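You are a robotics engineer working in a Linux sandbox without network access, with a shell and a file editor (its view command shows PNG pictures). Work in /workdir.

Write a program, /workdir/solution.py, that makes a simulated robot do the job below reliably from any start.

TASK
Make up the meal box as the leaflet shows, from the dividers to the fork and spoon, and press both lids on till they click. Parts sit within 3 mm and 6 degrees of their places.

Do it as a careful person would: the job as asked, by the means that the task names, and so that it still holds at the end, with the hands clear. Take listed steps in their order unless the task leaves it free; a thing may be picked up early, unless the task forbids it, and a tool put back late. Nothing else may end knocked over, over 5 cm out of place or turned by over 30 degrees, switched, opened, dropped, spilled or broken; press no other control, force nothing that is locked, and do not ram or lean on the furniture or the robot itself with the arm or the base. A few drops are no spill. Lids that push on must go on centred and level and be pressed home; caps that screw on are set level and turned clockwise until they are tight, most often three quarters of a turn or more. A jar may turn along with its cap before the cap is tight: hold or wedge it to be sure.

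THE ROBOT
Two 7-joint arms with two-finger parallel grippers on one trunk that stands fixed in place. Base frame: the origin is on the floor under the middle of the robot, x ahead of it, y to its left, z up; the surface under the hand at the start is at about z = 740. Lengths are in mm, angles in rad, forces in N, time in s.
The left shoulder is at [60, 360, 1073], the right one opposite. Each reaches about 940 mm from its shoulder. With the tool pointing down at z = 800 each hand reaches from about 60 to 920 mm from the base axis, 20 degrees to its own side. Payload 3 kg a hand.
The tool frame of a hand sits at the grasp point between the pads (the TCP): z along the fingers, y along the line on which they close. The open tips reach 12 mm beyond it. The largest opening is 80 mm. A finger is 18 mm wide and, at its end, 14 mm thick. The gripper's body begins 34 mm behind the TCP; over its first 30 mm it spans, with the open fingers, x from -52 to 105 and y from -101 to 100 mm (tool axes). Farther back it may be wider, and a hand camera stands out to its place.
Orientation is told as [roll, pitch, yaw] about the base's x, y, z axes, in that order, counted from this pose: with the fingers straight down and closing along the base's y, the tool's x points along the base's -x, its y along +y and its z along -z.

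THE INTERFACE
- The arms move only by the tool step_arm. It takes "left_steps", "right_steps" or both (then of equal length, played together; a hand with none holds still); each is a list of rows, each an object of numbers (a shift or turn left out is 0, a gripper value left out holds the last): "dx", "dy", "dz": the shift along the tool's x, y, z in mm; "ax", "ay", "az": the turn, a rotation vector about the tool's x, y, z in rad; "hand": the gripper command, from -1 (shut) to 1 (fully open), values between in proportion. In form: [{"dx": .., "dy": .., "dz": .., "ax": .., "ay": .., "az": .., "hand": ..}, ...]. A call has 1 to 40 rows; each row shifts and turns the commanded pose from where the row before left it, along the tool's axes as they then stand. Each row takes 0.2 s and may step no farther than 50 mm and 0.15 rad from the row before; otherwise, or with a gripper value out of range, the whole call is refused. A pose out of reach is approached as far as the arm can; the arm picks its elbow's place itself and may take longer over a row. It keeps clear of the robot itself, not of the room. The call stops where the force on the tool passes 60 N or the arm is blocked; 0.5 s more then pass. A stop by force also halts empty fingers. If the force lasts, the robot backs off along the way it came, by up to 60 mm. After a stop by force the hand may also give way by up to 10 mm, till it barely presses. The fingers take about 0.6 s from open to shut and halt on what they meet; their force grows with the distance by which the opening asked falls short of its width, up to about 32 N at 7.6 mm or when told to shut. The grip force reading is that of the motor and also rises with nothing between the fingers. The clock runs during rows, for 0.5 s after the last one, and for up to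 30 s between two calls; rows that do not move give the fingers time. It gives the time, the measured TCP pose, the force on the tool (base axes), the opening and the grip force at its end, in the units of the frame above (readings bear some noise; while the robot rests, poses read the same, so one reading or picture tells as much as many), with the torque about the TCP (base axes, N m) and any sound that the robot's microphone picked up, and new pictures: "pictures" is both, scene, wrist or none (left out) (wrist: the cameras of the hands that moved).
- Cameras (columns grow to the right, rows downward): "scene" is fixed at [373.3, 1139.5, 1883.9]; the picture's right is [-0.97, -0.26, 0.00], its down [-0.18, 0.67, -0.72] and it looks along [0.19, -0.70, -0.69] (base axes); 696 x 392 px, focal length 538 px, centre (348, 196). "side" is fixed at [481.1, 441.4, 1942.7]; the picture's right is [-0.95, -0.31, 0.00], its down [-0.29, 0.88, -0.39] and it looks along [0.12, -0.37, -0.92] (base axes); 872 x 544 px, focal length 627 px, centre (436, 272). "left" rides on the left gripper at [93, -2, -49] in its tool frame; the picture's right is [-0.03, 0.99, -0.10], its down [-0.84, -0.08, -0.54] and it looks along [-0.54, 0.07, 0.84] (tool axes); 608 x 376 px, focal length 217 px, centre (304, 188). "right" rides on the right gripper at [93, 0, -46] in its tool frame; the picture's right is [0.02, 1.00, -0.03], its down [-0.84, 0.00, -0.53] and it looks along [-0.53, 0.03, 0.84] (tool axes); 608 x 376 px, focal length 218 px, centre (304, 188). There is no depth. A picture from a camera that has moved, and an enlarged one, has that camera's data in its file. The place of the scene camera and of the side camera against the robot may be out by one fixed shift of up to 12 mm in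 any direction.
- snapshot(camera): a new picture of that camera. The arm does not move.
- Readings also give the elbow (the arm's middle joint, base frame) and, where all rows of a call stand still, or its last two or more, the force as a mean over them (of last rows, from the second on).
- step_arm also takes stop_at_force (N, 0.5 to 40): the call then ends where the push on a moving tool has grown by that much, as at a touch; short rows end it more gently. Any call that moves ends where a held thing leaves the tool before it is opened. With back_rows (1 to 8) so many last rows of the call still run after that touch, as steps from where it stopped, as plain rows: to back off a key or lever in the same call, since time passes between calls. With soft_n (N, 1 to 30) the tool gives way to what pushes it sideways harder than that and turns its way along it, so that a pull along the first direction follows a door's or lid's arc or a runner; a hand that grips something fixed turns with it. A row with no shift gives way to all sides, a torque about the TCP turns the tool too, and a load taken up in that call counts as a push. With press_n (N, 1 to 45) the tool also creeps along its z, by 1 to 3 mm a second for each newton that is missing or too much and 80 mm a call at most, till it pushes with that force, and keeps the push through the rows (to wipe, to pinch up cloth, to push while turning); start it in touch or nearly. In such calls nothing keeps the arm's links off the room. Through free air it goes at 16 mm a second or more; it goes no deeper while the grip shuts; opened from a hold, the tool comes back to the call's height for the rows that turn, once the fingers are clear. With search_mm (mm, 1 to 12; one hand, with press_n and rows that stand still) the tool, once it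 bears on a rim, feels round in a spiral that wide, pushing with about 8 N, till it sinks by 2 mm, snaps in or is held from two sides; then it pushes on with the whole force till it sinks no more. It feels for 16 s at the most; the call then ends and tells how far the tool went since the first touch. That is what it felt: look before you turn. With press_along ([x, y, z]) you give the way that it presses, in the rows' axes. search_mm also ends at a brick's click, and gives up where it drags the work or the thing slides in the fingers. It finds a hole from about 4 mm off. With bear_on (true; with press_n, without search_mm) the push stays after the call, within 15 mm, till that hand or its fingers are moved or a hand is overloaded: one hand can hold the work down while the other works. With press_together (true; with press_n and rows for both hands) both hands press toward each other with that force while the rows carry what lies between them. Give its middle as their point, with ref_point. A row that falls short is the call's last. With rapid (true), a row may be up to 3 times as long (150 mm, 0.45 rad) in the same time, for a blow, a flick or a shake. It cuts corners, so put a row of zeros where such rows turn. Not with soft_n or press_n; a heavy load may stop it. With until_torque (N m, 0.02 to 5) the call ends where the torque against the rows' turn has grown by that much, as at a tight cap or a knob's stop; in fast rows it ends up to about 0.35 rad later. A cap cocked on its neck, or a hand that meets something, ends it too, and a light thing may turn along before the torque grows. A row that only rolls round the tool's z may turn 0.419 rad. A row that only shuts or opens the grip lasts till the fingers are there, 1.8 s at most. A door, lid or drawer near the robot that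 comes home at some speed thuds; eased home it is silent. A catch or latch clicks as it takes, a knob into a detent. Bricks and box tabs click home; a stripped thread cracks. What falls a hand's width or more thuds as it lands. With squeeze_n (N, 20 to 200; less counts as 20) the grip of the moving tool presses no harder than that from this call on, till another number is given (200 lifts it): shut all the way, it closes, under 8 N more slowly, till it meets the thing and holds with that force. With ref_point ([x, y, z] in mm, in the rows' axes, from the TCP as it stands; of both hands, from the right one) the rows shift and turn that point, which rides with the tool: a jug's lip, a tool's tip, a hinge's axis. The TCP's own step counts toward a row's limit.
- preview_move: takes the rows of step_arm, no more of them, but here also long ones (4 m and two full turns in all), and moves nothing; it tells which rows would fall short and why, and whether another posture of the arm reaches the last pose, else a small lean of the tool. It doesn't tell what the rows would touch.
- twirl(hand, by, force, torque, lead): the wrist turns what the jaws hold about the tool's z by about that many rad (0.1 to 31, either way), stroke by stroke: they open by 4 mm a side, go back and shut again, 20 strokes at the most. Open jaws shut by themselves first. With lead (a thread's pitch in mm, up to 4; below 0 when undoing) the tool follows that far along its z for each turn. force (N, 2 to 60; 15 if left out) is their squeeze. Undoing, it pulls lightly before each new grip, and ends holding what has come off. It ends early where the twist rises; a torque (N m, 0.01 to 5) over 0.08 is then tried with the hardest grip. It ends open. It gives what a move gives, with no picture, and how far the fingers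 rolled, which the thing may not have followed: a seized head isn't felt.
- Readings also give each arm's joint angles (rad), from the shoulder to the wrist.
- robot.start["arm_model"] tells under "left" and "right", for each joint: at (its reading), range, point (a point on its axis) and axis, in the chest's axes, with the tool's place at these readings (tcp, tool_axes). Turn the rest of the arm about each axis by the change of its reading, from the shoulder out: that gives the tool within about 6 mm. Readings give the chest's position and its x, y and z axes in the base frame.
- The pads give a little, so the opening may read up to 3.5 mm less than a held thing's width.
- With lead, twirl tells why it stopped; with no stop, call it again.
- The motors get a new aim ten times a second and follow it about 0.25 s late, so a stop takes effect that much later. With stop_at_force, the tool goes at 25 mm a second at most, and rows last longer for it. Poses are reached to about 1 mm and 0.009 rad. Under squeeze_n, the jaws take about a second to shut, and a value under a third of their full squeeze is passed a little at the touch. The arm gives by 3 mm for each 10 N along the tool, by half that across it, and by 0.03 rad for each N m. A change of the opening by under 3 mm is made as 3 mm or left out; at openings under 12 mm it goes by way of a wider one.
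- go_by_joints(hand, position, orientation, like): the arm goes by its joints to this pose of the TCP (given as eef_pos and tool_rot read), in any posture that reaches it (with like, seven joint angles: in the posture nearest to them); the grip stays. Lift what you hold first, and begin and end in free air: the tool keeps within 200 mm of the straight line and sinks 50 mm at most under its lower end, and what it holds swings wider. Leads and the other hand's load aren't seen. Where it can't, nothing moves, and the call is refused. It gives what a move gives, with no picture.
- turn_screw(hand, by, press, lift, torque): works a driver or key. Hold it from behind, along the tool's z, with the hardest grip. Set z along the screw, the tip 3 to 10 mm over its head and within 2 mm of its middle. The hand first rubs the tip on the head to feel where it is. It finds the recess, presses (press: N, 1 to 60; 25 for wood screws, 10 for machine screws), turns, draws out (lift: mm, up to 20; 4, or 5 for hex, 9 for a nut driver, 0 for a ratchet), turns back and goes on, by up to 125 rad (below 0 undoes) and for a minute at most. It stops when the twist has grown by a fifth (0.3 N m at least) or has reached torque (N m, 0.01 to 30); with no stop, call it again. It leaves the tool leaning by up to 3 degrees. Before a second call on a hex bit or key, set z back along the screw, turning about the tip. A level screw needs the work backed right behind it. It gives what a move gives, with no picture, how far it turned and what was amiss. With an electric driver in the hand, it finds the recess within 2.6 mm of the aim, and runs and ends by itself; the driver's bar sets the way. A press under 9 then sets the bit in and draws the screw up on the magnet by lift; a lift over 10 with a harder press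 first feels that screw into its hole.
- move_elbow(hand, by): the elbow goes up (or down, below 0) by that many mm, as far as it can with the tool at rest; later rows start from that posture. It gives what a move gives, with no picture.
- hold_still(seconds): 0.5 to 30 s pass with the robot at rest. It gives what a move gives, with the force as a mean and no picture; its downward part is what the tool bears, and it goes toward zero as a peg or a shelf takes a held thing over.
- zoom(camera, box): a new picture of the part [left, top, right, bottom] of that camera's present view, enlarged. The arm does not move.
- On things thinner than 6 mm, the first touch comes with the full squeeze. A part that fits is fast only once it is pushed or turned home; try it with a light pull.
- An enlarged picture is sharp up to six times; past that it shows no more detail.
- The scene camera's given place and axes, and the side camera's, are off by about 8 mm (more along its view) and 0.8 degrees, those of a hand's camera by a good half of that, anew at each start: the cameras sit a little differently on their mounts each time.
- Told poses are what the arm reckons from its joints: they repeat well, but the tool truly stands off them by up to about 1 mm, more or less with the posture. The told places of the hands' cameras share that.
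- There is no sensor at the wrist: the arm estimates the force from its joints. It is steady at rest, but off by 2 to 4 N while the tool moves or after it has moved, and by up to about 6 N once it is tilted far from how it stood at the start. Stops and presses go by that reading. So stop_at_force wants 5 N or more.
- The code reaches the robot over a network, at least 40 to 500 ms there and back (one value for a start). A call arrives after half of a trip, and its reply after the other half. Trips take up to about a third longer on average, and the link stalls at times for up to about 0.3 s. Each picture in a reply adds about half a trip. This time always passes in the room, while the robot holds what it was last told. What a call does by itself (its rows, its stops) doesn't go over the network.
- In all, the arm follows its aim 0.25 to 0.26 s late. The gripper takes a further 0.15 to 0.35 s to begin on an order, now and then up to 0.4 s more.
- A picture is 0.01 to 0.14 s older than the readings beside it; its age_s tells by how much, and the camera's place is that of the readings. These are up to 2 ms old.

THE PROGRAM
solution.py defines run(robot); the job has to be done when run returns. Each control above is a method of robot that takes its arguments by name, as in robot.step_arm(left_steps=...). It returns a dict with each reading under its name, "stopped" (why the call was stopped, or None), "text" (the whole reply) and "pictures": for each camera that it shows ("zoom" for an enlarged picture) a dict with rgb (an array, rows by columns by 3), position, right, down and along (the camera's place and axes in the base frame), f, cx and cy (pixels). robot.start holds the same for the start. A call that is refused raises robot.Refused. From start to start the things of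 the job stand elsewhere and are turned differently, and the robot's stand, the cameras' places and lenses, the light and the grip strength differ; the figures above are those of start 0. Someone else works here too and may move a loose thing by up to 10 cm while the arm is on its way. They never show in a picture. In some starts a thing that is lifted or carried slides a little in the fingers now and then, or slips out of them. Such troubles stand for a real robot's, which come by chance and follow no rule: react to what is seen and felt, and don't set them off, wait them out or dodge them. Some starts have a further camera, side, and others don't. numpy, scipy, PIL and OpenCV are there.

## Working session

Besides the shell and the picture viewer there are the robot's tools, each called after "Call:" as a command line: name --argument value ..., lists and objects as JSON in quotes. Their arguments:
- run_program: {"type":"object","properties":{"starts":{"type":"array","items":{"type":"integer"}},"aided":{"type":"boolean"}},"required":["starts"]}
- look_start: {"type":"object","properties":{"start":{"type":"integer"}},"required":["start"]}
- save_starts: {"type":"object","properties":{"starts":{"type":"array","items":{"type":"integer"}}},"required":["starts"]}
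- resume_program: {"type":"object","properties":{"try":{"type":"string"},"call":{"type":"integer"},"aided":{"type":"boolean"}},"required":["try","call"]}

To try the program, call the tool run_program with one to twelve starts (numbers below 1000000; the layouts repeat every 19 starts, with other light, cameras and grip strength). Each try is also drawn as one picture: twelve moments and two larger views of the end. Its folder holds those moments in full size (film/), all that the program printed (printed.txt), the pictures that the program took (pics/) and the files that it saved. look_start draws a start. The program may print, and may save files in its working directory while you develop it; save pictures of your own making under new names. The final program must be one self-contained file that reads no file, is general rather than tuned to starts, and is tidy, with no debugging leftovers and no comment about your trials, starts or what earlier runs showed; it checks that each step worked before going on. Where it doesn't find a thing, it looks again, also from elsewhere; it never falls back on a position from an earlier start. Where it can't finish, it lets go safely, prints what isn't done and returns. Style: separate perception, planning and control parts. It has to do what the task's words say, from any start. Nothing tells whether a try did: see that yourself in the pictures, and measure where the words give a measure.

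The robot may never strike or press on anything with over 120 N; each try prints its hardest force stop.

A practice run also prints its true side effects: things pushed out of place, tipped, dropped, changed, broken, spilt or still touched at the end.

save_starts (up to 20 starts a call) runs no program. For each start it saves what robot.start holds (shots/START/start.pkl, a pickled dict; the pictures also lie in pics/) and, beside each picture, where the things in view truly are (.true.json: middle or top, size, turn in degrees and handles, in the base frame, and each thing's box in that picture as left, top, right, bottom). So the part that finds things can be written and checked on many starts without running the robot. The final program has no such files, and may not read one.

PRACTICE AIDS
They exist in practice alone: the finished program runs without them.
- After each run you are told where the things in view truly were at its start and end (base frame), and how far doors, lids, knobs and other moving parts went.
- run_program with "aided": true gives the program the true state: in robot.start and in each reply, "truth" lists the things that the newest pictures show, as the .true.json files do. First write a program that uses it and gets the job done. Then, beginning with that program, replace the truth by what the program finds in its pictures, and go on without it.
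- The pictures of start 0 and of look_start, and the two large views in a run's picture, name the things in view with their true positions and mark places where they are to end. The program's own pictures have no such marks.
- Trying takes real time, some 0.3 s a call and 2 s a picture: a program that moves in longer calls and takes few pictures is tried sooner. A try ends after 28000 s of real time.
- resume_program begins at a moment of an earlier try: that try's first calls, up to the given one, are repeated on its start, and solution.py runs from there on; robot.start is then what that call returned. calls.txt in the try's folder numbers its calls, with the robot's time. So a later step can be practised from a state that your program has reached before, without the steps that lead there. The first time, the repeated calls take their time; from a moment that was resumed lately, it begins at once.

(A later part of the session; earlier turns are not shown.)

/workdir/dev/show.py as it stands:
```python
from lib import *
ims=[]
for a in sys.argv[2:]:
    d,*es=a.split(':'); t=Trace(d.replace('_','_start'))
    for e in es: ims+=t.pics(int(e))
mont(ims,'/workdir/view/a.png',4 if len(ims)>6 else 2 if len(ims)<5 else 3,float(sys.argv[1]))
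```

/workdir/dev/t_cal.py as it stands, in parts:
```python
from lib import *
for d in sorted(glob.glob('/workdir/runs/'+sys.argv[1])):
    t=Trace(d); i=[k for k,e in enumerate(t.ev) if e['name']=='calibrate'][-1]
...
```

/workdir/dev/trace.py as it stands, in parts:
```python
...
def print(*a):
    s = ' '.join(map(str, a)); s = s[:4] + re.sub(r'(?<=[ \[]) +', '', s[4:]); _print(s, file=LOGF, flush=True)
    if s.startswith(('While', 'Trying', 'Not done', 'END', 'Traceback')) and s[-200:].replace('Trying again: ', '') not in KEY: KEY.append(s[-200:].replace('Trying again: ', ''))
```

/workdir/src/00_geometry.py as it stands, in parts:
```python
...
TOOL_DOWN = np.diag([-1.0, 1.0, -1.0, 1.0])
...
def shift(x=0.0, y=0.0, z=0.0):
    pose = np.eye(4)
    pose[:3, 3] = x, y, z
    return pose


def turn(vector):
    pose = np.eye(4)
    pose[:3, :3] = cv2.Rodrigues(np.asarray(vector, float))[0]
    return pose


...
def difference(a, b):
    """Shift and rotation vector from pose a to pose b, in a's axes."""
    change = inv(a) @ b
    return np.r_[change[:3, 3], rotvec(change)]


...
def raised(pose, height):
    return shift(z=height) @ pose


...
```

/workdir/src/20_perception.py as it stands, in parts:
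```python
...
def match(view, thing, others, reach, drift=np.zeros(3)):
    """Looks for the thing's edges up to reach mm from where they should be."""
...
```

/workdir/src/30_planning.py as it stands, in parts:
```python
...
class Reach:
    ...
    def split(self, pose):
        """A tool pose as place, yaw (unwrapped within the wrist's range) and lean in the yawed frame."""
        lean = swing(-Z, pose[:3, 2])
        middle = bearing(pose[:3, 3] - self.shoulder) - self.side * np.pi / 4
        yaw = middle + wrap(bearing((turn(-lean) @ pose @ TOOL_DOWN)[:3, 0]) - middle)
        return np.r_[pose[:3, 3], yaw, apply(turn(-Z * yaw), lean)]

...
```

View /workdir/view/a.png

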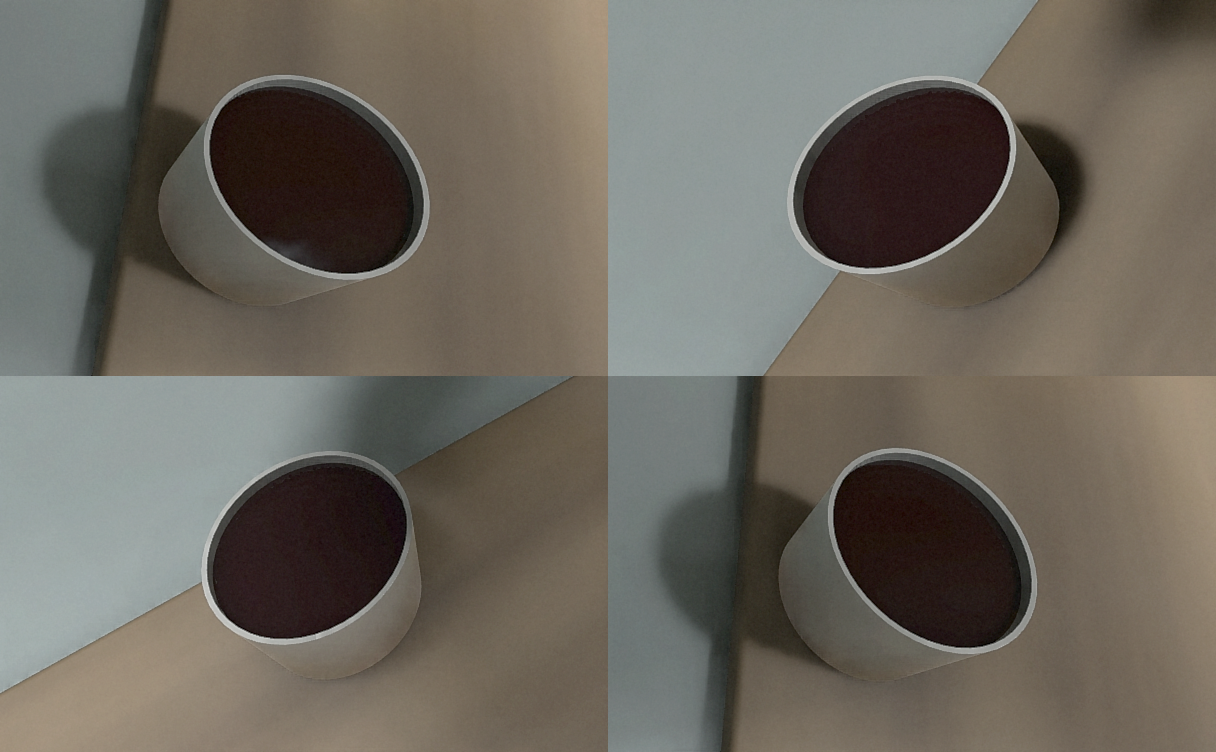

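```bash
cd /workdir; for s in 5 12 13 14 17; do echo "== $s"; grep -B4 -m1 "fell short" runs/014_start$s/trace.txt | cut -c1-200; done; echo; sed -n '/take rice/,$p' runs/014_start16/trace.txt | grep -v "stop_8\|JOINTS\|missing" | head -24 | cut -c1-180
```

```text
== 5
   #318 l stop_8 z800.7 F[1 0 1] g51.1 
   #319 l stop_8 z793.8 F[2 1 2] g51.1 
   #320 l stop_8 z789.3 F[0 0 1] g51.1 touch 
   lowered to 5.1 [-0.8 -0.4 -5. 0.1 0.1 0.1]
Trying again: the left arm did not get through (it fell short).
== 12
   #250 l stop_8 z775.9 F[2 0 0] g2.3 
   #251 l stop_8 z774.3 F[0 -1 4] g2.3 
   lowered to 1.2 [0.2 0.1 -1.2 -0. 0.3 0.1]
   #252 l squee200 z772.0 F[1 -1 0] g12.4 
Trying again: the left arm did not get through (it fell short).
== 13
   #240 l stop_8 z807.1 F[1 0 0] g1.9 
   #241 l stop_8 z802.8 F[0 -1 0] g1.9 touch 
   lowered to 28.0 [-1. 0.6 -28. 0.1 0.2 -0. ]
Trying again: the long divider does not go into its seat.
Trying again: the left arm did not get through (it fell short).
== 14
  E103 measure box[696.4 -63.9 745. ] -> True d[0. 0.5 0. -0. -0. 0.1] | box:70/194,100/209
  E104 measure short divider[670.9 -29.7 747.5] -> True d[-3.1 -2.3 -3. -0.2 8.1 -0.8] | short:52/23,93/30
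MISFIT short divider [-1.8 -0.3 1. ] [0.1 -5.5 1.2]
#427 press_on short divider[670.9 -29.7 747.5]
Trying again: the right arm did not get through (it fell short).
== 17
   #352 l stop_8 z807.3 F[0 -2 0] g1.7 
   #353 l stop_8 z800.5 F[-1 -1 0] g1.7 
   #354 l stop_8 z795.6 F[0 0 0] g1.7 touch 
   lowered to 22.8 [5.4 0.3 -22.2 0.1 -1. 0.6]
Trying again: the left arm did not get through (it fell short).

#257 take rice tub[619.8 192.5 768.2]
   pick left [0. 0. 44.8] z[0.0, 0.0, -1.0] open 73 cost 0.0
   #262 l squee20 z789.8 F[-2 -3 4] g60.6 
#263 put left
  E63 measure_load rice tub(held) -> True d[0.3 0.9 -0.5 0.5 -0.4 -0.1] | rice :66/77,71/147,85/204,83/284
  E64 match_up rice tub(held) box[714.9 23. 747.9] -> d[-0.2 0.4 -0.2 0.4 0.2 -0.1] d[0.3 0.3 0. 0. -0. -0. ] | rice :70/76,71/146,83/205,81/290 box:100/230,96/142,11/191,21/108
   lowered to 2.3 [-1.1 0.5 -2.3 -0.1 0.4 0.3]
   #275 l squee200 z784.4 F[-2 -1 3] g64.6 
  E65 measure box[714.9 23. 747.9] -> False d[0. 0. 0. 0. 0. 0.] | box:20/287,18/205
Trying again: the box is not where it was.
#281 search box[714.9 23. 747.9]
  E66 identify ['long divider[715.9 6.1 748. ]', 'short divider[683.6 57.7 751.7]', 'short divider[746.9 59.2 751.7]', 'rice tub[648.3 59.8 762. ]', 'box[714.9 23. 747.9]'] -> long
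  E67 identify ['long divider[715.9 6.1 748. ]', 'short divider[683.6 57.7 751.7]', 'short divider[746.9 59.2 751.7]', 'rice tub[648.3 59.8 762. ]', 'box[714.9 23. 747.9]'] -> rice
  E68 refind_box -> True | 
  E69 refind box[715.5 22.4 747.9] -> True d[0.6 -0.6 -0. -0. 0. 0.2] | 
  E70 measure box[716. 21.4 747.9] -> True d[0.5 -1.1 0. -0. -0. 0.2] | box:12/236,20/253
  E71 measure rice tub[647.8 59.4 762.5] -> True d[-1.3 1.5 0.5 -0.6 -0.1 -0.2] | rice :98/149,96/255
MISFIT rice tub [-0.8 0.8 2.8] [-0.1 -0.2 -0.6]
#291 take rice tub[647.8 59.4 762.5]
   pick left [0. 0. 44.8] z[0.0, 0.0, -1.0] open 73 cost 0.0
   #297 l squee20 z785.2 F[-1 0 3] g60.8 
#298 put left
  E73 measure_load rice tub(held) -> True d[0. 0.6 -0.4 0.9 -0. 0.2] | rice :56/77,70/149,86/210,86/292
  E74 match_up rice tub(held) box[714.7 22.7 747.9] -> d[0.1 -0.1 -0.3 0.1 -0.1 0.1] d[0.2 0.2 0. 0. -0. -0. ] | rice :61/77,63/149,87/208,85/295 box:100/227,96/139,22/194,8/110
```

```bash
cd /workdir && sed -n '/take pot lid/,$p' runs/014_start5/trace.txt | grep -v "JOINTS" | head -64 | cut -c1-215
```

```text
#232 take pot lid[777. 322.5 741.9]
   pick left [0. 0. 15.5] z[0.0, 0.0, -1.0] open 64 cost 2.8
  E54 missing pot lid[777. 322.5 741.9] -> ['pot lid[777. 322.5 741.9]'] d[0. 0. 0. 0. 0. -0.] | pot l:0/74
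Trying again: the pot lid is not where it was.
#237 search pot lid[777. 322.5 741.9]
  E55 identify ['pot lid[777. 322.5 741.9]'] -> pot lid[834.6 339.3 742.2] | 
  E56 refind pot lid[834.6 339.3 742.2] -> True d[57.6 15.2 -0. -2.3 2.9 -2. ] | 
  E57 measure pot lid[834.5 338.9 742. ] -> True d[0.2 -0.1 -0.2 2.2 -2.5 -1.2] | pot l:64/152,80/166
#247 take pot lid[834.5 338.9 742. ]
   pick left [0. 0. 15.5] z[0.0, 0.0, -1.0] open 64 cost 3.1
  E58 missing pot lid[834.5 338.9 742. ] -> d[0. 0. -0. -0. 0. -0.] | pot l:93/74
   #251 l stop_8 z750.9 F[1 1 0] g63.8 
   #252 l squee20 z750.9 F[1 1 0] g51.1 
#253 put left
  E59 measure_load pot lid(held) -> True d[0. -0. 0.1 -0. -0.3 -0. ] | pot l:0/0,0/0,100/59,71/119
  E60 match_up pot lid(held) sauce pot[632.3 -120.1 758.1] -> d[-0. -0. 0. -0. 0. -0.] d[-0.3 0.1 0.1 -0. 0.1 0.1] | pot l:0/0,0/0,100/59,71/119 sauce:75/53,99/126,53/72,69/94 box:96/158,100/36,82/130,100/29
   #261 l stop_8 z800.6 F[0 0 -1] g51.1 
   #262 l stop_8 z794.3 F[-1 1 0] g51.1 
   #263 l stop_8 z789.0 F[1 2 7] g51.1 
   lowered to 4.5 [-0.4 -0.7 -4.5 0.4 -0. -0.2]
  E61 measure_load pot lid(held) -> True d[-0.1 -0. 0. -0. 0.6 -0. ] | pot l:0/0,0/0,100/58,69/118
  E62 match_up pot lid(held) sauce pot[632. -120.2 758.2] -> d[-0. -0. 0. -0. 0. -0.] d[0.2 -0.2 0.1 -0. 0.1 0.1] | pot l:0/0,0/0,100/58,69/118 sauce:71/55,98/130,53/75,66/95 box:93/158,100/36,85/128,100/35
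   #270 l stop_8 z800.5 F[0 1 -1] g51.1 
   #271 l stop_8 z794.5 F[0 0 -1] g51.1 
   #272 l stop_8 z789.5 F[1 0 1] g51.1 touch 
   lowered to 5.0 [-0.3 -0.9 -5. 0.2 0.2 -0. ]
  E63 measure_load pot lid(held) -> True d[-0. 0. 0. 0. 0.1 -0. ] | pot l:0/0,0/0,100/59,68/120
  E64 match_up pot lid(held) sauce pot[633.3 -121. 758.2] -> d[-0. 0. 0. 0. 0. -0.] d[0.8 1.1 0. -0. 0. 0.1] | pot l:0/0,0/0,100/59,68/120 sauce:71/55,97/129,53/76,70/93 box:94/159,100/36,85/133,100/29
   #279 l stop_8 z800.6 F[1 1 0] g51.1 
   #280 l stop_8 z794.9 F[0 2 -1] g51.1 
   #281 l stop_8 z789.3 F[1 2 -1] g51.1 touch 
   lowered to 4.8 [-0.4 -1.7 -4.8 -0.1 0.2 -0.1]
  E65 measure_load pot lid(held) -> True d[-0.1 -0. 0. -0. 0.9 -0. ] | pot l:0/0,0/0,100/60,64/118
  E66 match_up pot lid(held) sauce pot[633.8 -121.5 758.2] -> d[-0. -0. 0. -0. 0. -0.] d[0.6 0.6 -0. -0. 0. 0.1] | pot l:0/0,0/0,100/60,64/118 sauce:70/57,98/131,55/77,70/97 box:94/157,100/36,84/133,100/24
   #288 l stop_8 z800.1 F[0 2 2] g51.1 
   #289 l stop_8 z794.1 F[0 1 2] g51.1 
   #290 l stop_8 z788.6 F[-1 0 6] g51.1 
   lowered to 4.1 [0.2 -1.8 -4.2 0.5 0.1 -0. ]
Trying again: the pot lid does not go into its seat.
#292 put left
  E67 measure_load pot lid(held) -> True d[-0. -0. 0. -0. 0.6 -0. ] | pot l:0/0,0/0,100/61,65/121
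  E68 match_up pot lid(held) sauce pot[633.2 -121.7 758.2] -> d[-0. -0. 0. -0. 0. -0.] d[-0. -0.7 0. -0. -0. 0.2] | pot l:0/0,0/0,100/60,65/121 sauce:72/54,98/130,51/81,66/96 box:93/158,100/36,85/134,100/17
   #300 l stop_8 z800.1 F[1 1 1] g51.1 
   #301 l stop_8 z794.6 F[0 1 1] g51.1 
   #302 l stop_8 z789.3 F[0 2 2] g51.1 touch 
   lowered to 4.9 [-0.6 -1.4 -4.9 0.4 0.1 0.3]
  E69 measure_load pot lid(held) -> True d[-0. -0. 0. -0. 0.2 -0.1] | pot l:0/0,0/0,100/59,63/119
  E70 match_up pot lid(held) sauce pot[633.6 -122. 758.2] -> d[-0. 0. 0. -0. 0. -0.1] d[0.4 0.4 -0.1 -0. 0. -0. ] | pot l:0/0,0/0,100/59,63/119 sauce:66/56,99/128,56/77,70/96 box:96/159,100/36,89/130,100/21
   #309 l stop_8 z799.9 F[0 1 0] g51.1 
   #310 l stop_8 z795.2 F[0 1 0] g51.1 
   #311 l stop_8 z789.0 F[-1 0 1] g51.1 touch 
   lowered to 4.7 [0.7 -0.4 -4.7 -0.2 -0.1 -0. ]
  E71 measure_load pot lid(held) -> True d[-0.3 0. 0. -0. 2.5 -0. ] | pot l:0/0,0/0,97/59,62/120
  E72 match_up pot lid(held) sauce pot[633.6 -122.2 758.1] -> d[-0. 0. 0. -0. 0. -0.] d[0.3 -0.2 -0. -0. 0. 0.1] | pot l:0/0,0/0,97/59,63/120 sauce:68/53,98/128,51/82,64/102 box:93/158,100/36,89/129,100/20
   #318 l stop_8 z800.7 F[1 0 1] g51.1 
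   #319 l stop_8 z793.8 F[2 1 2] g51.1 
   #320 l stop_8 z789.3 F[0 0 1] g51.1 touch 
   lowered to 5.1 [-0.8 -0.4 -5. 0.1 0.1 0.1]
Trying again: the left arm did not get through (it fell short).
#323 put left
  E73 measure_load pot lid(held) -> True d[0.1 0. 0. 0. -0.1 -0. ] | pot l:0/0,0/0,98/59,62/121
  E74 match_up pot lid(held) sauce pot[633.8 -121.8 758.1] -> d[0. -0. -0. 0. -0. -0.] d[-0.2 0.2 0. 0. -0. -0.1] | pot l:0/0,0/0,98/59,63/121 sauce:74/50,97/123,48/80,60/102 box:95/158,100/36,88/123,100/18
   #331 l stop_8 z800.0 F[1 1 2] g51.1 
   #332 l stop_8 z794.6 F[0 0 1] g51.1 
```

```bash
cd /workdir && cat > dev/lowers.py <<'E'
"""lowers.py GLOB: heights reached at each put, per part"""
import sys,glob,re
for g in sys.argv[1:]:
  for d in sorted(glob.glob('/workdir/runs/'+g.replace('_','_start'))):
    out=[];cur=None
    for l in open(d+'/trace.txt'):
        m=re.match(r'\s+E\d+ match_up (\w+) ?(\w*)',l)
        if m:
            k=m[1][:5]+m[2][:1]
            if k!=cur: out.append(' '+k+':'); cur=k
            fresh=True
        m=re.match(r'\s+lowered to (\S+)',l)
        if m and fresh: out.append(m[1]+','); fresh=False
    print(d.split('/')[-1].replace('start',''),''.join(out).replace(', ',' '))
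E
python3 dev/lowers.py '01[234]_*' | cut -c1-260; sed -n '/#323 put left/,$p' runs/014_start5/trace.txt | grep -v "JOINTS\|stop_8\|measure_load" | head -24 | cut -c1-200
```

```text
012_0  longd:0.5 shortd:-0.3,-0.2 ricet:0.3 stewt:0.4 saucep:-0.0 potl:1.5 fork:0.2 spoon:0.5 boxl:1.8,
012_2  longd:0.8 shortd:0.0,0.1 ricet:0.6 stewt:0.6 saucep:-0.2 potl:1.2 fork:0.4 spoon:2.7 boxl:1.3,
012_4  longd:0.6 shortd:0.2,0.3 ricet:6.5,0.8 stewt:0.9 saucep:-0.0 potl:4.3,1.1 fork:1.4 spoon:17.4,17.3,0.5,18.0,18.0,17.9,18.1,18.3,18.0,1.1,17.2,17.3,16.4,17.1,17.3,16.8,16.5,0.4,
013_1  longd:-0.2 shortd:0.6,-0.0 ricet:0.3 stewt:0.3 saucep:-0.7 potl:4.8,-0.1 fork:0.3,
013_3  longd:0.4 shortd:0.4,-0.2 ricet:-0.2 stewt:0.3 saucep:0.2 potl:0.4 fork:0.3,
013_4  longd:0.3 shortd:0.5,0.4 ricet:0.4 stewt:0.3 saucep:-0.1 potl:1.2 fork:0.4,
013_5 
013_6  longd:0.8 shortd:0.6,0.3 ricet:0.0 stewt:0.1 saucep:-0.9 potl:0.8 fork:-0.1,
013_7  longd:0.3 shortd:0.4,0.3 ricet:0.8 stewt:0.2 saucep:-0.1 potl:1.2 fork:1.3,
014_10  longd:0.0 shortd:-0.4,-0.4 ricet:0.1 stewt:-0.1 saucep:-0.7 potl:0.6 fork:-0.1,-0.7 spoon:0.8,-1.7,
014_11  longd:0.1 shortd:-0.0,0.1 ricet:0.2 stewt:0.2,
014_12  longd:20.2,20.2,19.7,22.0,20.2,0.7 shortd:20.5,20.2,19.9,20.8,20.4,24.6,20.1,22.5,20.3,21.1,1.2,20.0,20.4,19.1,20.2,19.8,20.5,20.3,1.8,24.8,0.1 ricet:0.0 stewt:2.0,1.8,2.5 saucep:0.1 potl:5.9,5.4,4.7,6.2,4.4,5.7,1.4 fork:0.6 spoon:1.2,
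014_13  longd:28.1,28.1,28.0,27.6,28.0,27.8,27.9,28.0,27.7,28.0,28.1,28.1,27.6,27.5,27.9,28.0,27.7,27.9,28.0,28.1,27.9,27.8,28.0,28.0,27.4,27.6,27.7,28.0,28.0,28.0,27.7,28.3,27.5,27.5,27.2,27.6,27.9,27.8,27.9,28.0,27.6,27.8,28.4,28.1,27.6,27.9,28.0,27.4,28.4,2
014_14  longd:-0.0 shortd:0.3,-0.1,0.6,0.3 ricet:0.3 stewt:0.5 saucep:-0.3 potl:1.2 fork:1.3 spoon:-0.3 boxl:1.9,
014_15  longd:0.5 shortd:-0.0,0.4 ricet:0.3 stewt:0.3 saucep:4.0,-0.1 potl:1.0 fork:0.8 spoon:0.9,
014_16  longd:1.3,13.3,0.7 shortd:0.1,0.3,-0.1 ricet:2.3,1.9,2.4,2.3,2.6,2.4,2.4,2.1,
014_17  longd:16.3,21.8,22.5,23.7,23.7,23.6,24.3,23.2,24.1,23.4,23.6,23.6,23.8,24.4,22.7,23.1,23.7,23.8,24.0,24.1,23.2,23.4,23.8,23.3,24.3,23.7,22.9,23.5,23.4,22.8,23.6,23.2,23.6,23.3,23.4,23.4,23.9,23.2,23.4,22.4,23.5,23.8,23.7,23.1,23.7,23.5,23.6,23.8,23.4,2
014_18  longd:0.5 shortd:0.1,0.3 ricet:1.2 stewt:0.7 saucep:-0.2 potl:0.6 fork:1.7,
014_5  longd:0.5 shortd:0.8,0.2 ricet:1.1 stewt:0.8 saucep:-0.1 potl:4.5,5.0,4.8,4.1,4.9,4.7,5.1,5.1,5.0,4.8,0.2 fork:0.6 spoon:-0.3,
014_8  longd:0.6 shortd:-0.0,-0.3 ricet:0.3 stewt:0.2 saucep:-0.0 potl:2.0 fork:0.1 spoon:-0.0,
014_9  longd:-0.2 shortd:0.3,0.0 ricet:0.6 stewt:0.0 saucep:-1.2 potl:0.9 fork:-0.2 spoon:0.5 boxl:2.3,
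#323 put left
  E74 match_up pot lid(held) sauce pot[633.8 -121.8 758.1] -> d[0. -0. -0. 0. -0. -0.] d[-0.2 0.2 0. 0. -0. -0.1] | pot l:0/0,0/0,98/59,63/121 sauce:74/50,97/123,48/80,60/102 box:95/158,100/36,88/123,
   lowered to 5.1 [-0.4 -1. -5.1 -0.1 0. -0.2]
  E76 match_up pot lid(held) sauce pot[633.6 -122. 758.1] -> d[-0. -0. 0. -0. 0. -0.] d[0.2 -0. -0. -0. -0. 0. ] | pot l:0/0,0/0,100/59,63/123 sauce:81/47,96/110,53/78,60/103 box:96/159,100/36,72/149,
   lowered to 5.0 [0.1 -0.7 -5. -0.3 -0.1 -0.1]
  E78 match_up pot lid(held) sauce pot[633.7 -121.8 758.1] -> d[-0. -0. 0. -0. 0. -0.1] d[-0. -0. -0. 0. 0. 0.] | pot l:0/0,0/0,100/59,62/122 sauce:76/49,96/122,46/89,55/109 box:94/157,100/36,91/122,1
   lowered to 4.8 [-0.3 -0.9 -4.8 0.5 -0.2 -0. ]
  E80 match_up pot lid(held) sauce pot[632.6 -122.3 758.1] -> d[-0. -0. 0. -0. 0. -0.] d[0.4 -1.2 0.1 -0. -0. -0.1] | pot l:0/0,0/0,100/58,62/120 sauce:71/49,98/116,73/78,68/105 box:94/161,100/36,95/1
   lowered to 0.2 [0.6 -0.4 -0.2 -0.1 0.2 -0.1]
   #361 l squee200 z783.1 F[0 1 0] g55.1 
  E81 measure box[667. -132.2 751.7] -> True d[-1.1 0.1 -0. 0. 0. -0. ] | box:100/179,76/191
  E82 measure pot lid[632.4 -122.8 776. ] -> True d[1.2 0.6 0.1 -0.5 -0.4 1.8] | pot l:81/47,98/64
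MISFIT pot lid [-0.4 -0.5 0.4] [-0.4 -0. 0. ]
#367 press_on pot lid[632.4 -122.8 776. ]
   #372 l press25 z793.6 F[-7 7 25] g0.0 {'heard': 'snap'}
  E83 measure box[668. -132. 751.7] -> True d[0.5 -0.8 -0. 0. 0. -0.1] | box:100/164,90/132
  E84 measure pot lid[632.5 -123. 774.3] -> True d[-1.1 0.1 -1.7 -1.2 1.4 -0.8] | pot l:81/70,95/41
MISFIT pot lid [-1.2 0.1 -1.4] [-0.8 1.8 0. ]
  E85 measure fork[646.1 -435.6 758.9] -> True d[0. 0.1 -0.5 -1.5 -0.9 0.1] | fork:78/228,89/158
#382 take fork[646.1 -435.6 758.9] 200.00
   pick right [6.1 0. 16.8] z[0.0, 0.0, -1.0] open 20 cost 3.1
  E86 missing fork[646.1 -435.6 758.9] -> d[0. 0. 0. -0. 0. -0.] | fork:93/127 spoon:78/68 box l:89/47
   #388 r squee200 z770.7 F[-1 -1 0] g8.0 
#389 put right
```

```bash
cd /workdir && cat dev/build.py && cat > dev/diag.py <<'E'
def run(robot):
    np.set_printoptions(precision=1, suppress=True)
    pics = {h: robot.snapshot(camera=h)["pictures"][h] for h in ("left", "right")}
    st = dict(robot.start); print([k for k in st])
    def pose(r): return shift(*r["left_eef_pos"]) @ turn(Rotation.from_euler("xyz", r["left_tool_rot"]).as_rotvec()) @ TOOL_DOWN
    def box():
        t = robot.snapshot(camera="left")["truth"]
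        return [np.array(x["centre"]) for x in t if x["name"] in ("meal box", "sauce pot")]
    home = pose(st); now = home
    def go(p, now):
        d = difference(now, p)
        r = robot.step_arm(left_steps=[dict(zip(("dx", "dy", "dz", "ax", "ay", "az"), (d / 2).tolist()))] * 2 + [{"dx": 0}] * 3)
        return pose(r)
    print(box())
    for off in ((0, 0), (2, 0), (-2, 0), (0, 2), (0, -2)):
        now = go(shift(*off) @ home, now)
        t0 = robot.hold_still(seconds=0.5)["t"]
        r = robot.step_arm(left_steps=[{"dx": 0}] * 5, press_n=8, search_mm=4, press_along=(-now[2, :3]).tolist())
        print(off, (now - home)[:3, 3], (pose(r) - home)[:3, 3], r["left_wrist_force"], round(r["t"] - t0), r["stopped"], {k: v for k, v in r.items() if k not in st and k != "truth"})
        now = go(raised(pose(r), 12), pose(r))
        print("   ", (now - pose(r))[:3, 3], box())
E
python3 dev/build.py dev/diag.py
```

```text
import glob,sys
s=''.join(open(f).read() for f in sorted(glob.glob('/workdir/src/*.py')))
for extra in sys.argv[1:]: s+='\n\n'+open(extra).read()
open('/workdir/solution.py','w').write(s); compile(s,'solution.py','exec'); print(len(s.splitlines()),'lines')
2096 lines
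```

Call:
resume_program --try "014_start5" --call 262 --aided true

```text
start 5: the program ran to its end; ended at 681 s after 28 calls; force stops 0; side effects: meal pot lid is still touched; picture: runs/017_start5/film.png
truly, at the start (base frame, mm): meal box middle [807.0, -132.0, 752.0], turned 144.0 degrees; long divider middle [915.0, 180.0, 758.0], turned 52.0 degrees; short divider middle [814.0, 94.0, 758.0], turned 83.0 degrees; short divider middle [752.0, 116.0, 758.0], turned 94.0 degrees; rice tub middle [618.0, 182.0, 768.0], turned 139.0 degrees; stew tub middle [630.0, 64.0, 768.0], turned -171.0 degrees; sauce pot middle [616.0, 277.0, 763.0], turned -87.0 degrees; takeaway fork middle [646.0, -435.0, 759.0], turned 84.0 degrees; takeaway spoon middle [563.0, -322.0, 744.0], turned 56.0 degrees; sauce pot lid middle [777.0, 323.0, 743.0], turned -179.0 degrees; meal box lid middle [793.0, -394.0, 774.0], turned -13.0 degrees; divider board middle [749.0, 155.0, 745.0], turned -98.0 degrees; meal lid board middle [715.0, -442.0, 745.0], turned -96.0 degrees
truly, at the end (base frame, mm): meal box middle [667.0, -133.0, 752.0], turned 73.0 degrees; long divider middle [683.0, -138.0, 753.0], turned -106.0 degrees; short divider middle [623.0, -151.0, 753.0], turned -17.0 degrees; short divider middle [641.0, -94.0, 753.0], turned 163.0 degrees; rice tub middle [613.0, -184.0, 763.0], turned 73.0 degrees; stew tub middle [653.0, -58.0, 763.0], turned -107.0 degrees; sauce pot middle [633.0, -120.0, 759.0], turned -107.0 degrees; takeaway fork middle [646.0, -435.0, 759.0], turned 84.0 degrees; takeaway spoon middle [563.0, -322.0, 744.0], turned 56.0 degrees; sauce pot lid middle [634.0, -117.0, 783.0], turned -135.0 degrees;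 meal box lid middle [793.0, -394.0, 774.0], turned -13.0 degrees; divider board middle [749.0, 155.0, 745.0], turned -98.0 degrees; meal lid board middle [715.0, -442.0, 745.0], turned -96.0 degrees
['stopped', 'text', 't', 'left_eef_pos', 'left_tool_rot', 'left_wrist_force', 'left_ft_torque', 'left_finger_gap', 'left_grip_force', 'left_joint angles', 'left_elbow', 'right_eef_pos', 'right_tool_rot', 'right_wrist_force', 'right_ft_torque', 'right_finger_gap', 'right_grip_force', 'right_joint angles', 'right_elbow', "left joints allow a turn about the tool's z of", 'chest position', 'chest axes', 'truth', 'pictures', 'arm_model']
[array([ 667., -132.,  752.]), array([ 632., -122.,  758.])]
(0, 0) [0.  0.  0.1] [ -2.6  -6.2 -10.1] [4.8, 0.2, 7.1] 18 None {'left_mean force': [-0.16, 1.32, 7.35], 'right_mean force': [-0.18, 0.33, -1.69], 'the left tool went since the first touch': [-3.3, -5.3, -4.9]}
    [-2.4  1.5  6.2] [array([ 668., -137.,  752.]), array([ 630., -125.,  759.])]
(2, 0) [2.  0.1 0.4] [ 3.5  0.5 -5.9] [-0.9, -0.3, 7.8] 18 None {'left_mean force': [0.47, 1.04, 7.75], 'right_mean force': [-0.39, -0.38, -1.49], 'the left tool went since the first touch': [0.9, 1.1, -0.3]}
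    [-0.7  1.7  6.4] [array([ 668., -138.,  752.]), array([ 633., -126.,  758.])]
(-2, 0) [-1.6 -0.3  0.6] [-1.5 -0.5 -5.8] [2.7, 0.5, 6.2] 18 None {'left_mean force': [0.93, 0.79, 8.29], 'right_mean force': [-0.11, -0.2, -1.17], 'the left tool went since the first touch': [-0.7, -0.4, -0.6]}
    [-0.8  0.7  7.5] [array([ 661., -135.,  752.]), array([ 627., -124.,  758.])]
(0, 2) [0.4 2.3 0.4] [ 0.4  0.9 -7.3] [4.3, 0.8, 6.8] 18 None {'left_mean force': [0.21, 1.08, 7.78], 'right_mean force': [-0.16, 0.55, -0.36], 'the left tool went since the first touch': [-0.2, -1.1, -1.5]}
    [-2.5 -0.8  7.4] [array([ 663., -135.,  752.]), array([ 627., -125.,  758.])]
(0, -2) [ 0.  -2.   0.3] [  1.4  -0.6 -11. ] [-3.2, -2.2, 8.1] 18 None {'left_mean force': [-0.48, 1.4, 7.83], 'right_mean force': [0.72, 0.68, -0.3], 'the left tool went since the first touch': [1.2, 2.0, -4.1]}
    [0.5 2.9 6.7] [array([ 667., -133.,  752.]), array([ 633., -120.,  759.])]
```

```bash
cd /workdir && python3 - <<'E'
import glob,re,numpy as np,collections
D=collections.defaultdict(list)
for d in sorted(glob.glob('/workdir/runs/01[234]_*')):
    for l in open(d+'/trace.txt'):
        m=re.match(r'\s+E\d+ match_up (\w+) ?(\w*)',l)
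        if m: k=m[1]; fresh=True
        m=re.match(r'\s+lowered to (\S+) \[(.*)\]',l)
        if m and fresh: D[k].append([float(m[1])]+[float(x) for x in m[2].split()]); fresh=False
np.set_printoptions(precision=2,suppress=True,linewidth=150)
for k,v in D.items():
    v=np.array(v); ok=v[:,0]<3
    print(k,ok.sum(),'rms',np.sqrt((v[ok,1:3]**2).mean(0)),'max',abs(v[ok,1:3]).max(0),'| fail',(~ok).sum(),np.sqrt((v[~ok,1:3]**2).mean(0)) if (~ok).any() else '')
E
for d in runs/01[234]_*; do echo -n "$(basename $d) "; grep -m1 "match_up pot lid" $d/trace.txt | sed 's/.*| //'; done | grep pot; grep -h "MISFIT pot lid" runs/01[234]_*/trace.txt | cut -c15-50 | tr '\n' ';'
```

```text
long 19 rms [1.69 0.49] max [7.1 1.1] | fail 116 [3.79 0.89]
short 40 rms [4.34 0.45] max [27.3  1.1] | fail 18 [1.49 0.63]
rice 25 rms [0.64 0.54] max [1.4 1.3] | fail 1 [0.3 0.3]
stew 19 rms [0.69 0.56] max [1.3 1.4] | fail 0 
sauce 16 rms [0.73 0.41] max [1.8 0.8] | fail 1 [0.1 0.4]
pot 16 rms [0.74 0.39] max [1.9 0.7] | fail 18 [0.56 1.  ]
fork 17 rms [2.77 0.51] max [5.6 0.9] | fail 0 
spoon 13 rms [0.6 0.6] max [1.2 1.4] | fail 15 [0.5  0.32]
box 4 rms [0.4  0.47] max [0.6 0.7] | fail 0 
012_start0 pot l:100/29,92/62,77/30,79/61 sauce:77/43,97/79,89/45,98/93 box:96/176,93/30,99/94,94/50
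012_start2 pot l:95/19,84/44,100/34,100/68 sauce:77/30,96/70,88/50,99/90 box:96/164,82/38,87/182,100/77
012_start4 pot l:94/36,98/58,67/64,67/144 sauce:94/34,100/52,98/42,100/91 box:76/161,26/46,97/117,98/41
013_start1 pot l:95/37,83/70,94/66,66/139 sauce:89/45,99/86,92/50,99/75 box:99/171,100/45,96/113,83/30
013_start3 pot l:71/28,91/68,84/44,98/97 sauce:67/43,97/96,89/62,97/93 box:99/168,100/30,96/148,100/29
013_start4 pot l:94/36,100/58,69/64,67/144 sauce:88/67,100/109,82/57,97/87 box:77/166,46/52,95/112,79/34
013_start5 013_start6 pot l:96/24,90/63,90/29,94/64 sauce:77/53,97/122,85/53,95/79 box:94/162,100/21,88/99,100/45
013_start7 pot l:91/11,96/23,94/49,85/118 sauce:78/58,99/106,87/45,97/70 box:94/181,83/75,99/172,98/65
014_start10 pot l:100/22,82/60,95/41,68/85 sauce:67/55,95/118,78/55,98/80 box:73/174,100/23,100/141,100/55
014_start11 014_start12 pot l:100/20,100/47,27/30,25/79 sauce:42/45,56/100,87/52,93/97 box:50/158,100/24,97/159,100/35
014_start13 014_start14 pot l:100/25,99/68,100/22,92/52 sauce:78/55,98/131,86/51,84/90 box:99/161,100/22,100/82,100/48
014_start15 pot l:100/37,100/65,100/68,100/160 sauce:91/56,98/99,89/55,96/89 box:92/156,51/53,100/155,100/41
014_start16 014_start17 014_start18 pot l:100/24,95/61,100/22,49/53 sauce:75/56,98/119,92/59,98/93 box:65/158,100/17,99/170,100/33
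014_start5 pot l:0/0,0/0,100/59,71/119 sauce:75/53,99/126,53/72,69/94 box:96/158,100/36,82/130,100/29
014_start8 pot l:100/23,97/63,100/44,100/96 sauce:75/55,98/123,87/52,95/81 box:42/171,0/21,100/150,100/47
014_start9 pot l:0/0,0/0,100/55,97/118 sauce:72/54,99/109,76/63,98/92 box:99/165,92/37,99/111,100/46
 [0.8 0.3 0.7] [0.5 -0.7 0. ]; [0.8 0.4 0.1] [1.2 0.2 -0. ]; [0.7 -0. 0.8] [-0.3 -0. 0. ]; [0.5 0.6 0.9] [-0.4 0.1 0. ]; [-0.4 0.1 0.6] [0.9 -0. 0. ]; [0.3 -1.2 -0.3] [0.9 0.2 -0. ]; [0.9 0.1 0.4] [0.4 -1.2 0. ]; [0.7 0. 0.4] [0.6 -0.5 0. ]; [0.4 1.6 0.8] [0.5 -0.1 0. ]; [-0.4 -0.4 -0.5] [0.4 0.2 -0. ]; [-0.8 -0.1 0.7] [0.8 0.6 -0. ]; [-0.4 -1.3 -0.3] [0.6 0.5 -0. ]; [0.1 0.1 0.7] [0.2 -0.6 0. ]; [-1.2 0.7 -0.4] [0.4 -0.4 0. ]; [-1.4 -0.4 0.7] [-0. 0.1 0. ]; [0.7 1. -0.6] [-0. 0.4 0. ]; [-1.5 -0.3 1. ] [0.1 -0.1 0. ]; [-1.2 -0.2 0.6] [-0. -0.3 0. ]; [1.6 0. 1.6] [0.7 -0.4 0. ]; [0.1 -1.1 0.8] [0.4 0.3 -0. ]; [-1.3 0.2 1.1] [1.7 0.2 -0. ]; [-1. -0. 0.1] [1.8 1. -0. ]; [-1.2 0.6 -0. ] [0.1 1.2 -0. ]; [-0.9 0.2 0.2] [0.7 -0.3 0. ]; [0.9 0.2 1.5] [0.4 0. -0. ]; [0.5 1.1 -0.6] [0.7 0. -0. ]; [0.2 1.4 0.1] [-0.1 0.7 0. ]; [0.2 1.6 -0.2] [0.6 0.2 -0. ]; [0.1 1.8 -0. ] [0. 0.6 -0. ]; [0.5 1.9 -0. ] [0.8 -0.1 0. ]; [0.3 1.5 -0.1] [0.5 0.2 -0. ]; [7.7 2. -0.3] [0.6 -0.4 0. ]; [-1.5 1.9 0.4] [-0.4 -0.3 0. ]; [0.2 1.6 -0.2] [0.5 0.4 -0. ]; [0.4 1.5 -0.1] [0.4 -0.3 0. ]; [0.6 1.9 -0.3] [0.7 -0.3 0. ]; [-0. 2.1 -0.1] [0.7 0. -0. ]; [0.5 1.3 -0. ] [0.1 0.2 -0. ]; [0.2 1.3 0.2] [0.4 0.4 -0. ]; [0.1 1.6 -0.1] [0.5 0.3 -0. ]; [-0. 1.8 -0.1] [0.4 -0.1 0. ]; [0.1 1.9 0.1] [0.2 0.8 -0. ]; [-1. 0.6 1.2] [0.2 -0.1 0. ]; [-1.1 0.7 0. ] [0.2 -0.2 0. ]; [-0.4 -0.5 0.4] [-0.4 -0. 0. ]; [-1.2 0.1 -1.4] [-0.8 1.8 0. ]; [-0.4 -0.7 1.7] [0.9 -0.4 0. ]; [-1.9 -0. 0.4] [0.9 -1.4 0. ]; [-1.3 0.6 0.9]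 [-1.3 0.3 0. ]; [-1.2 -0.4 -0.4] [-1.1 0.4 0. ]; [-0.4 1. -0.1] [0.2 -1.2 0. ]; [-0.4 1.5 0.1] [-0.1 -0.8 0. ];
```

```bash
cd /workdir/dev && python3 show.py 1 014_5:60
```

```text
(no output)
```

View /workdir/view/a.png

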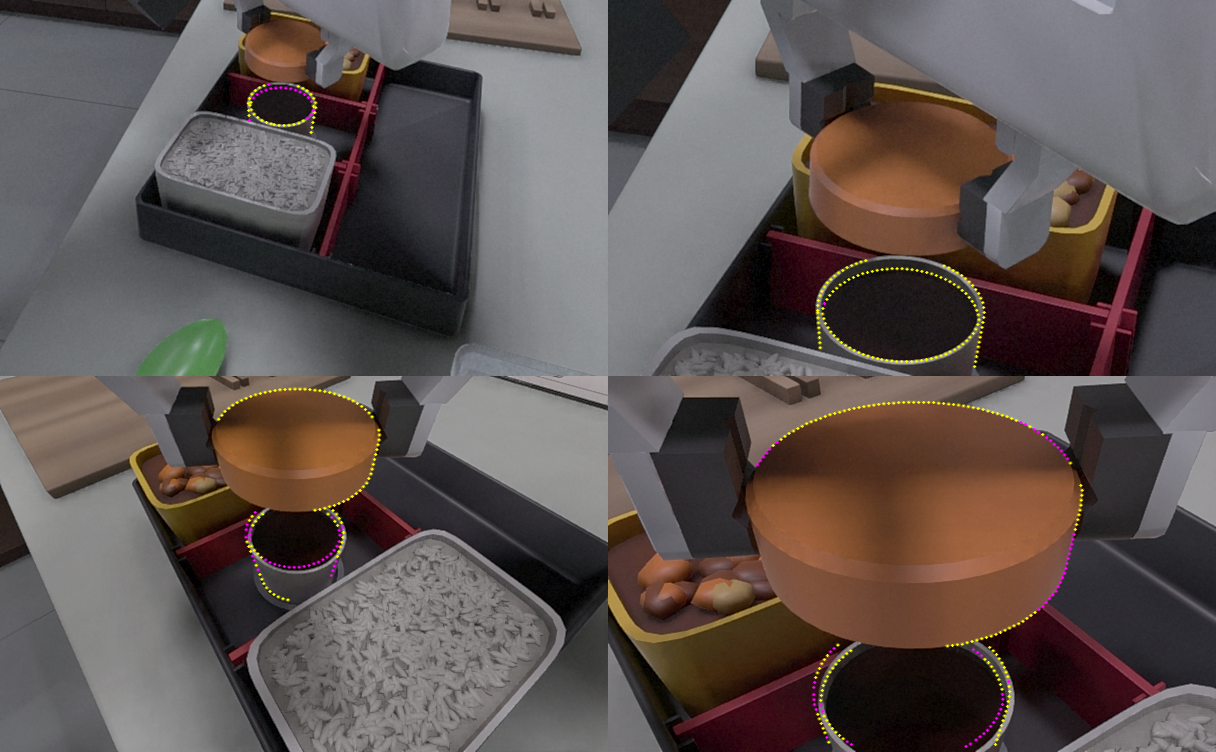

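```bash
cd /workdir && sed -n '/take spoon/,$p' runs/014_start15/trace.txt | grep -v "JOINTS\|stop_8\|measure_load\|identify\|missing" | head -36 | cut -c1-170; echo; sed -n '/check_contents/,$p' runs/014_start14/trace.txt | grep  "measure \|MISFIT\|take\|press_on" | head -22 | cut -c1-150
```

```text
#338 take spoon[607. -295.8 769.5] 200.00
   pick right [6.1 0. 17.7] z[-0.15, 0.0, -0.99] open 20 cost 1.2
   #344 r squee200 z781.8 F[0 0 0] g7.9 
#345 put right
  E80 match_up spoon(held) box[675.8 4.5 758.6] -> d[-0.1 0. -0.2 0.2 -0.2 -0. ] d[0. 0.1 0. -0. -0. 0. ] | spoon:44/75,50/143,97/88,97/121 box:66/172,99/122,100/122,96/4
   lowered to 0.9 [-0.7 -0.4 -0.8 -0.1 0.1 0.4]
   #357 r squee200 z765.1 F[0 -2 1] g13.0 
  E81 measure box[674.8 7.9 758.6] -> True d[0. -3.6 -0. 0. 0. -0.2] | box:82/206,98/173
  E82 measure spoon[657.9 69.5 754. ] -> True d[-0.5 2.5 -0.8 -2.3 -0.4 -0.9] | spoon:86/90,90/99
MISFIT spoon [-1. 4.9 0.1] [-2.5 -0.4 -1.3]
#363 push spoon[657.9 69.5 754. ]
   lowered to -0.0 [-0.2 -0.2 0. -0.2 -0.2 -0. ]
  E83 measure box[674.9 7.9 758.6] -> True d[-0.1 -0. -0. 0. 0. -0. ] | box:80/192,94/181
  E84 measure spoon[655. 75.6 754.1] -> True d[1.4 -6.4 -0.2 0.9 -0.5 2.5] | spoon:90/84,88/102
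MISFIT spoon [0.1 -1.6 0.2] [-1.6 -0.9 1.2]
#373 check_contents
  E85 measure box[674.6 8.3 758.6] -> True d[0.2 -0.4 0. -0. 0. -0.1] | box:99/181,98/173
  E86 measure spoon[655.4 75.9 754.6] -> True d[-0.5 0.1 0.5 -0.9 0.3 -0.1] | spoon:89/87,88/74
  E87 measure long divider[670.5 24.3 760.3] -> True d[-0.9 0.2 -0.3 -0.7 0.6 0.1] | long :78/32,86/74
MISFIT long divider [-0.5 0.7 0.1] [-0.8 0.7 0.2]
  E88 measure short divider[713.4 -16.7 760.8] -> True d[-0.2 -0.1 0.6 0.1 -0.1 0.3] | short:94/36,90/29
MISFIT short divider [-1.4 0.5 0.7] [-0.2 -0. 0.2]
  E89 measure short divider[655.7 -32.6 760.6] -> False d[0. 0. 0. -0. -0. -0.] | short:80/25,0/0
  E90 measure rice tub[746.6 -9.9 770.2] -> True d[-0.3 0.7 0.1 0.1 0.1 0. ] | rice :97/157,87/163
MISFIT rice tub [-0.3 1. 0.4] [-0. 0.1 0.1]
  E91 measure stew tub[624.1 -44.4 770. ] -> True d[-0. -0.2 -0. 0.1 0.1 0.1] | stew :84/185,97/228
MISFIT stew tub [-0.6 0. 0.2] [-0.1 -0. 0. ]
  E92 measure pot lid[684.9 -28.2 782.6] -> True d[0.4 -0.1 0.7 0.9 -0.4 0.3] | pot l:91/53,100/41
MISFIT pot lid [0.2 1.4 0.1] [-0.1 0.7 0. ]
  E93 measure fork[667.2 41.4 754.3] -> True d[-0.1 1.6 0.2 0.1 0.2 0.6] | fork:100/18,90/88
MISFIT fork [-2.1 1.6 0.4] [1.3 -0.4 0.3]
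  E94 measure spoon[655.4 75.9 754.6] -> True d[-0. 0. 0. 0.1 0. 0. ] | spoon:91/86,87/75
MISFIT spoon [-0.4 -1.4 0.7] [-2.4 -0.5 1.2]
  E95 measure box[674.6 8.5 758.6] -> True d[-0. -0.2 -0. 0. 0. 0.1] | box:89/184,99/187
  E96 measure fork[667.4 41.1 754.4] -> True d[-0.1 0.4 0.1 -1. -0.1 -0.2] | fork:84/108,95/62
MISFIT fork [-2.2 2.1 0.5] [0.3 -0.4 0.1]

  E93 measure box[696.4 -64.4 745. ] -> True d[0.1 -0.4 0. 0. 0. -0. ] | box:94/184,74/239
  E94 measure spoon[693.6 -130.3 741.1] -> True d[-0. 0.1 0.2 0.5 0.1 0.2] | spoon:87/126,91/122
  E95 measure long divider[695.9 -80.4 746.7] -> True d[0. 0.4 -0.3 0.2 0.4 -0. ] | long :78/50,87/140
MISFIT long divider [0.7 0.3 0.3] [-0.2 0.2 0.1]
  E96 measure short divider[673.1 -31.6 750.7] -> True d[3.7 2. 4.1 0.3 -2.7 1.7] | short:86/29,90/30
MISFIT short divider [-3. -2.6 4.3] [-0.3 2.7 2. ]
  E97 measure short divider[727.8 -33. 745. ] -> True d[-0.2 1.4 0.7 -0. 1. -1.4] | short:83/6,100/10
MISFIT short divider [-0.6 -1. -1.5] [-0.1 0.9 -0.9]
  E98 measure rice tub[639. -25.7 755.9] -> True d[-0.1 0.6 0.2 0. -0.1 -0.2] | rice :90/175,90/171
MISFIT rice tub [0.2 0.2 0.3] [-0.1 -0.2 0.1]
  E99 measure stew tub[759.5 -34.4 755.8] -> True d[0.1 -0.2 0.2 0.1 0.3 0.1] | stew :98/193,85/175
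MISFIT stew tub [0.6 -0. 0.2] [-0.1 -0. 0.7]
  E100 measure pot lid[697.7 -29.4 767.6] -> True d[-0.2 0.5 -0.1 -1.7 0.3 3.7] | pot l:92/64,95/56
MISFIT pot lid [-1.2 0.6 -0. ] [0.1 1.2 -0. ]
  E101 measure fork[695.7 -96.8 740.9] -> True d[0. 1. 0.3 0.2 -0. 0.1] | fork:97/63,88/139
MISFIT fork [1.6 1.1 0.3] [0.6 -0.7 0.8]
  E102 measure spoon[693.6 -130.3 741.1] -> True d[0. -0. -0. -0. -0. -0.] | spoon:87/126,91/123
MISFIT spoon [1.9 -1. 0.5] [-0.9 -1. 1.2]
  E103 measure box[696.4 -63.9 745. ] -> True d[0. 0.5 0. -0. -0. 0.1] | box:70/194,100/209
  E104 measure short divider[670.9 -29.7 747.5] -> True d[-3.1 -2.3 -3. -0.2 8.1 -0.8] | short:52/23,93/30
MISFIT short divider [-1.8 -0.3 1. ] [0.1 -5.5 1.2]
#427 press_on short divider[670.9 -29.7 747.5]
```

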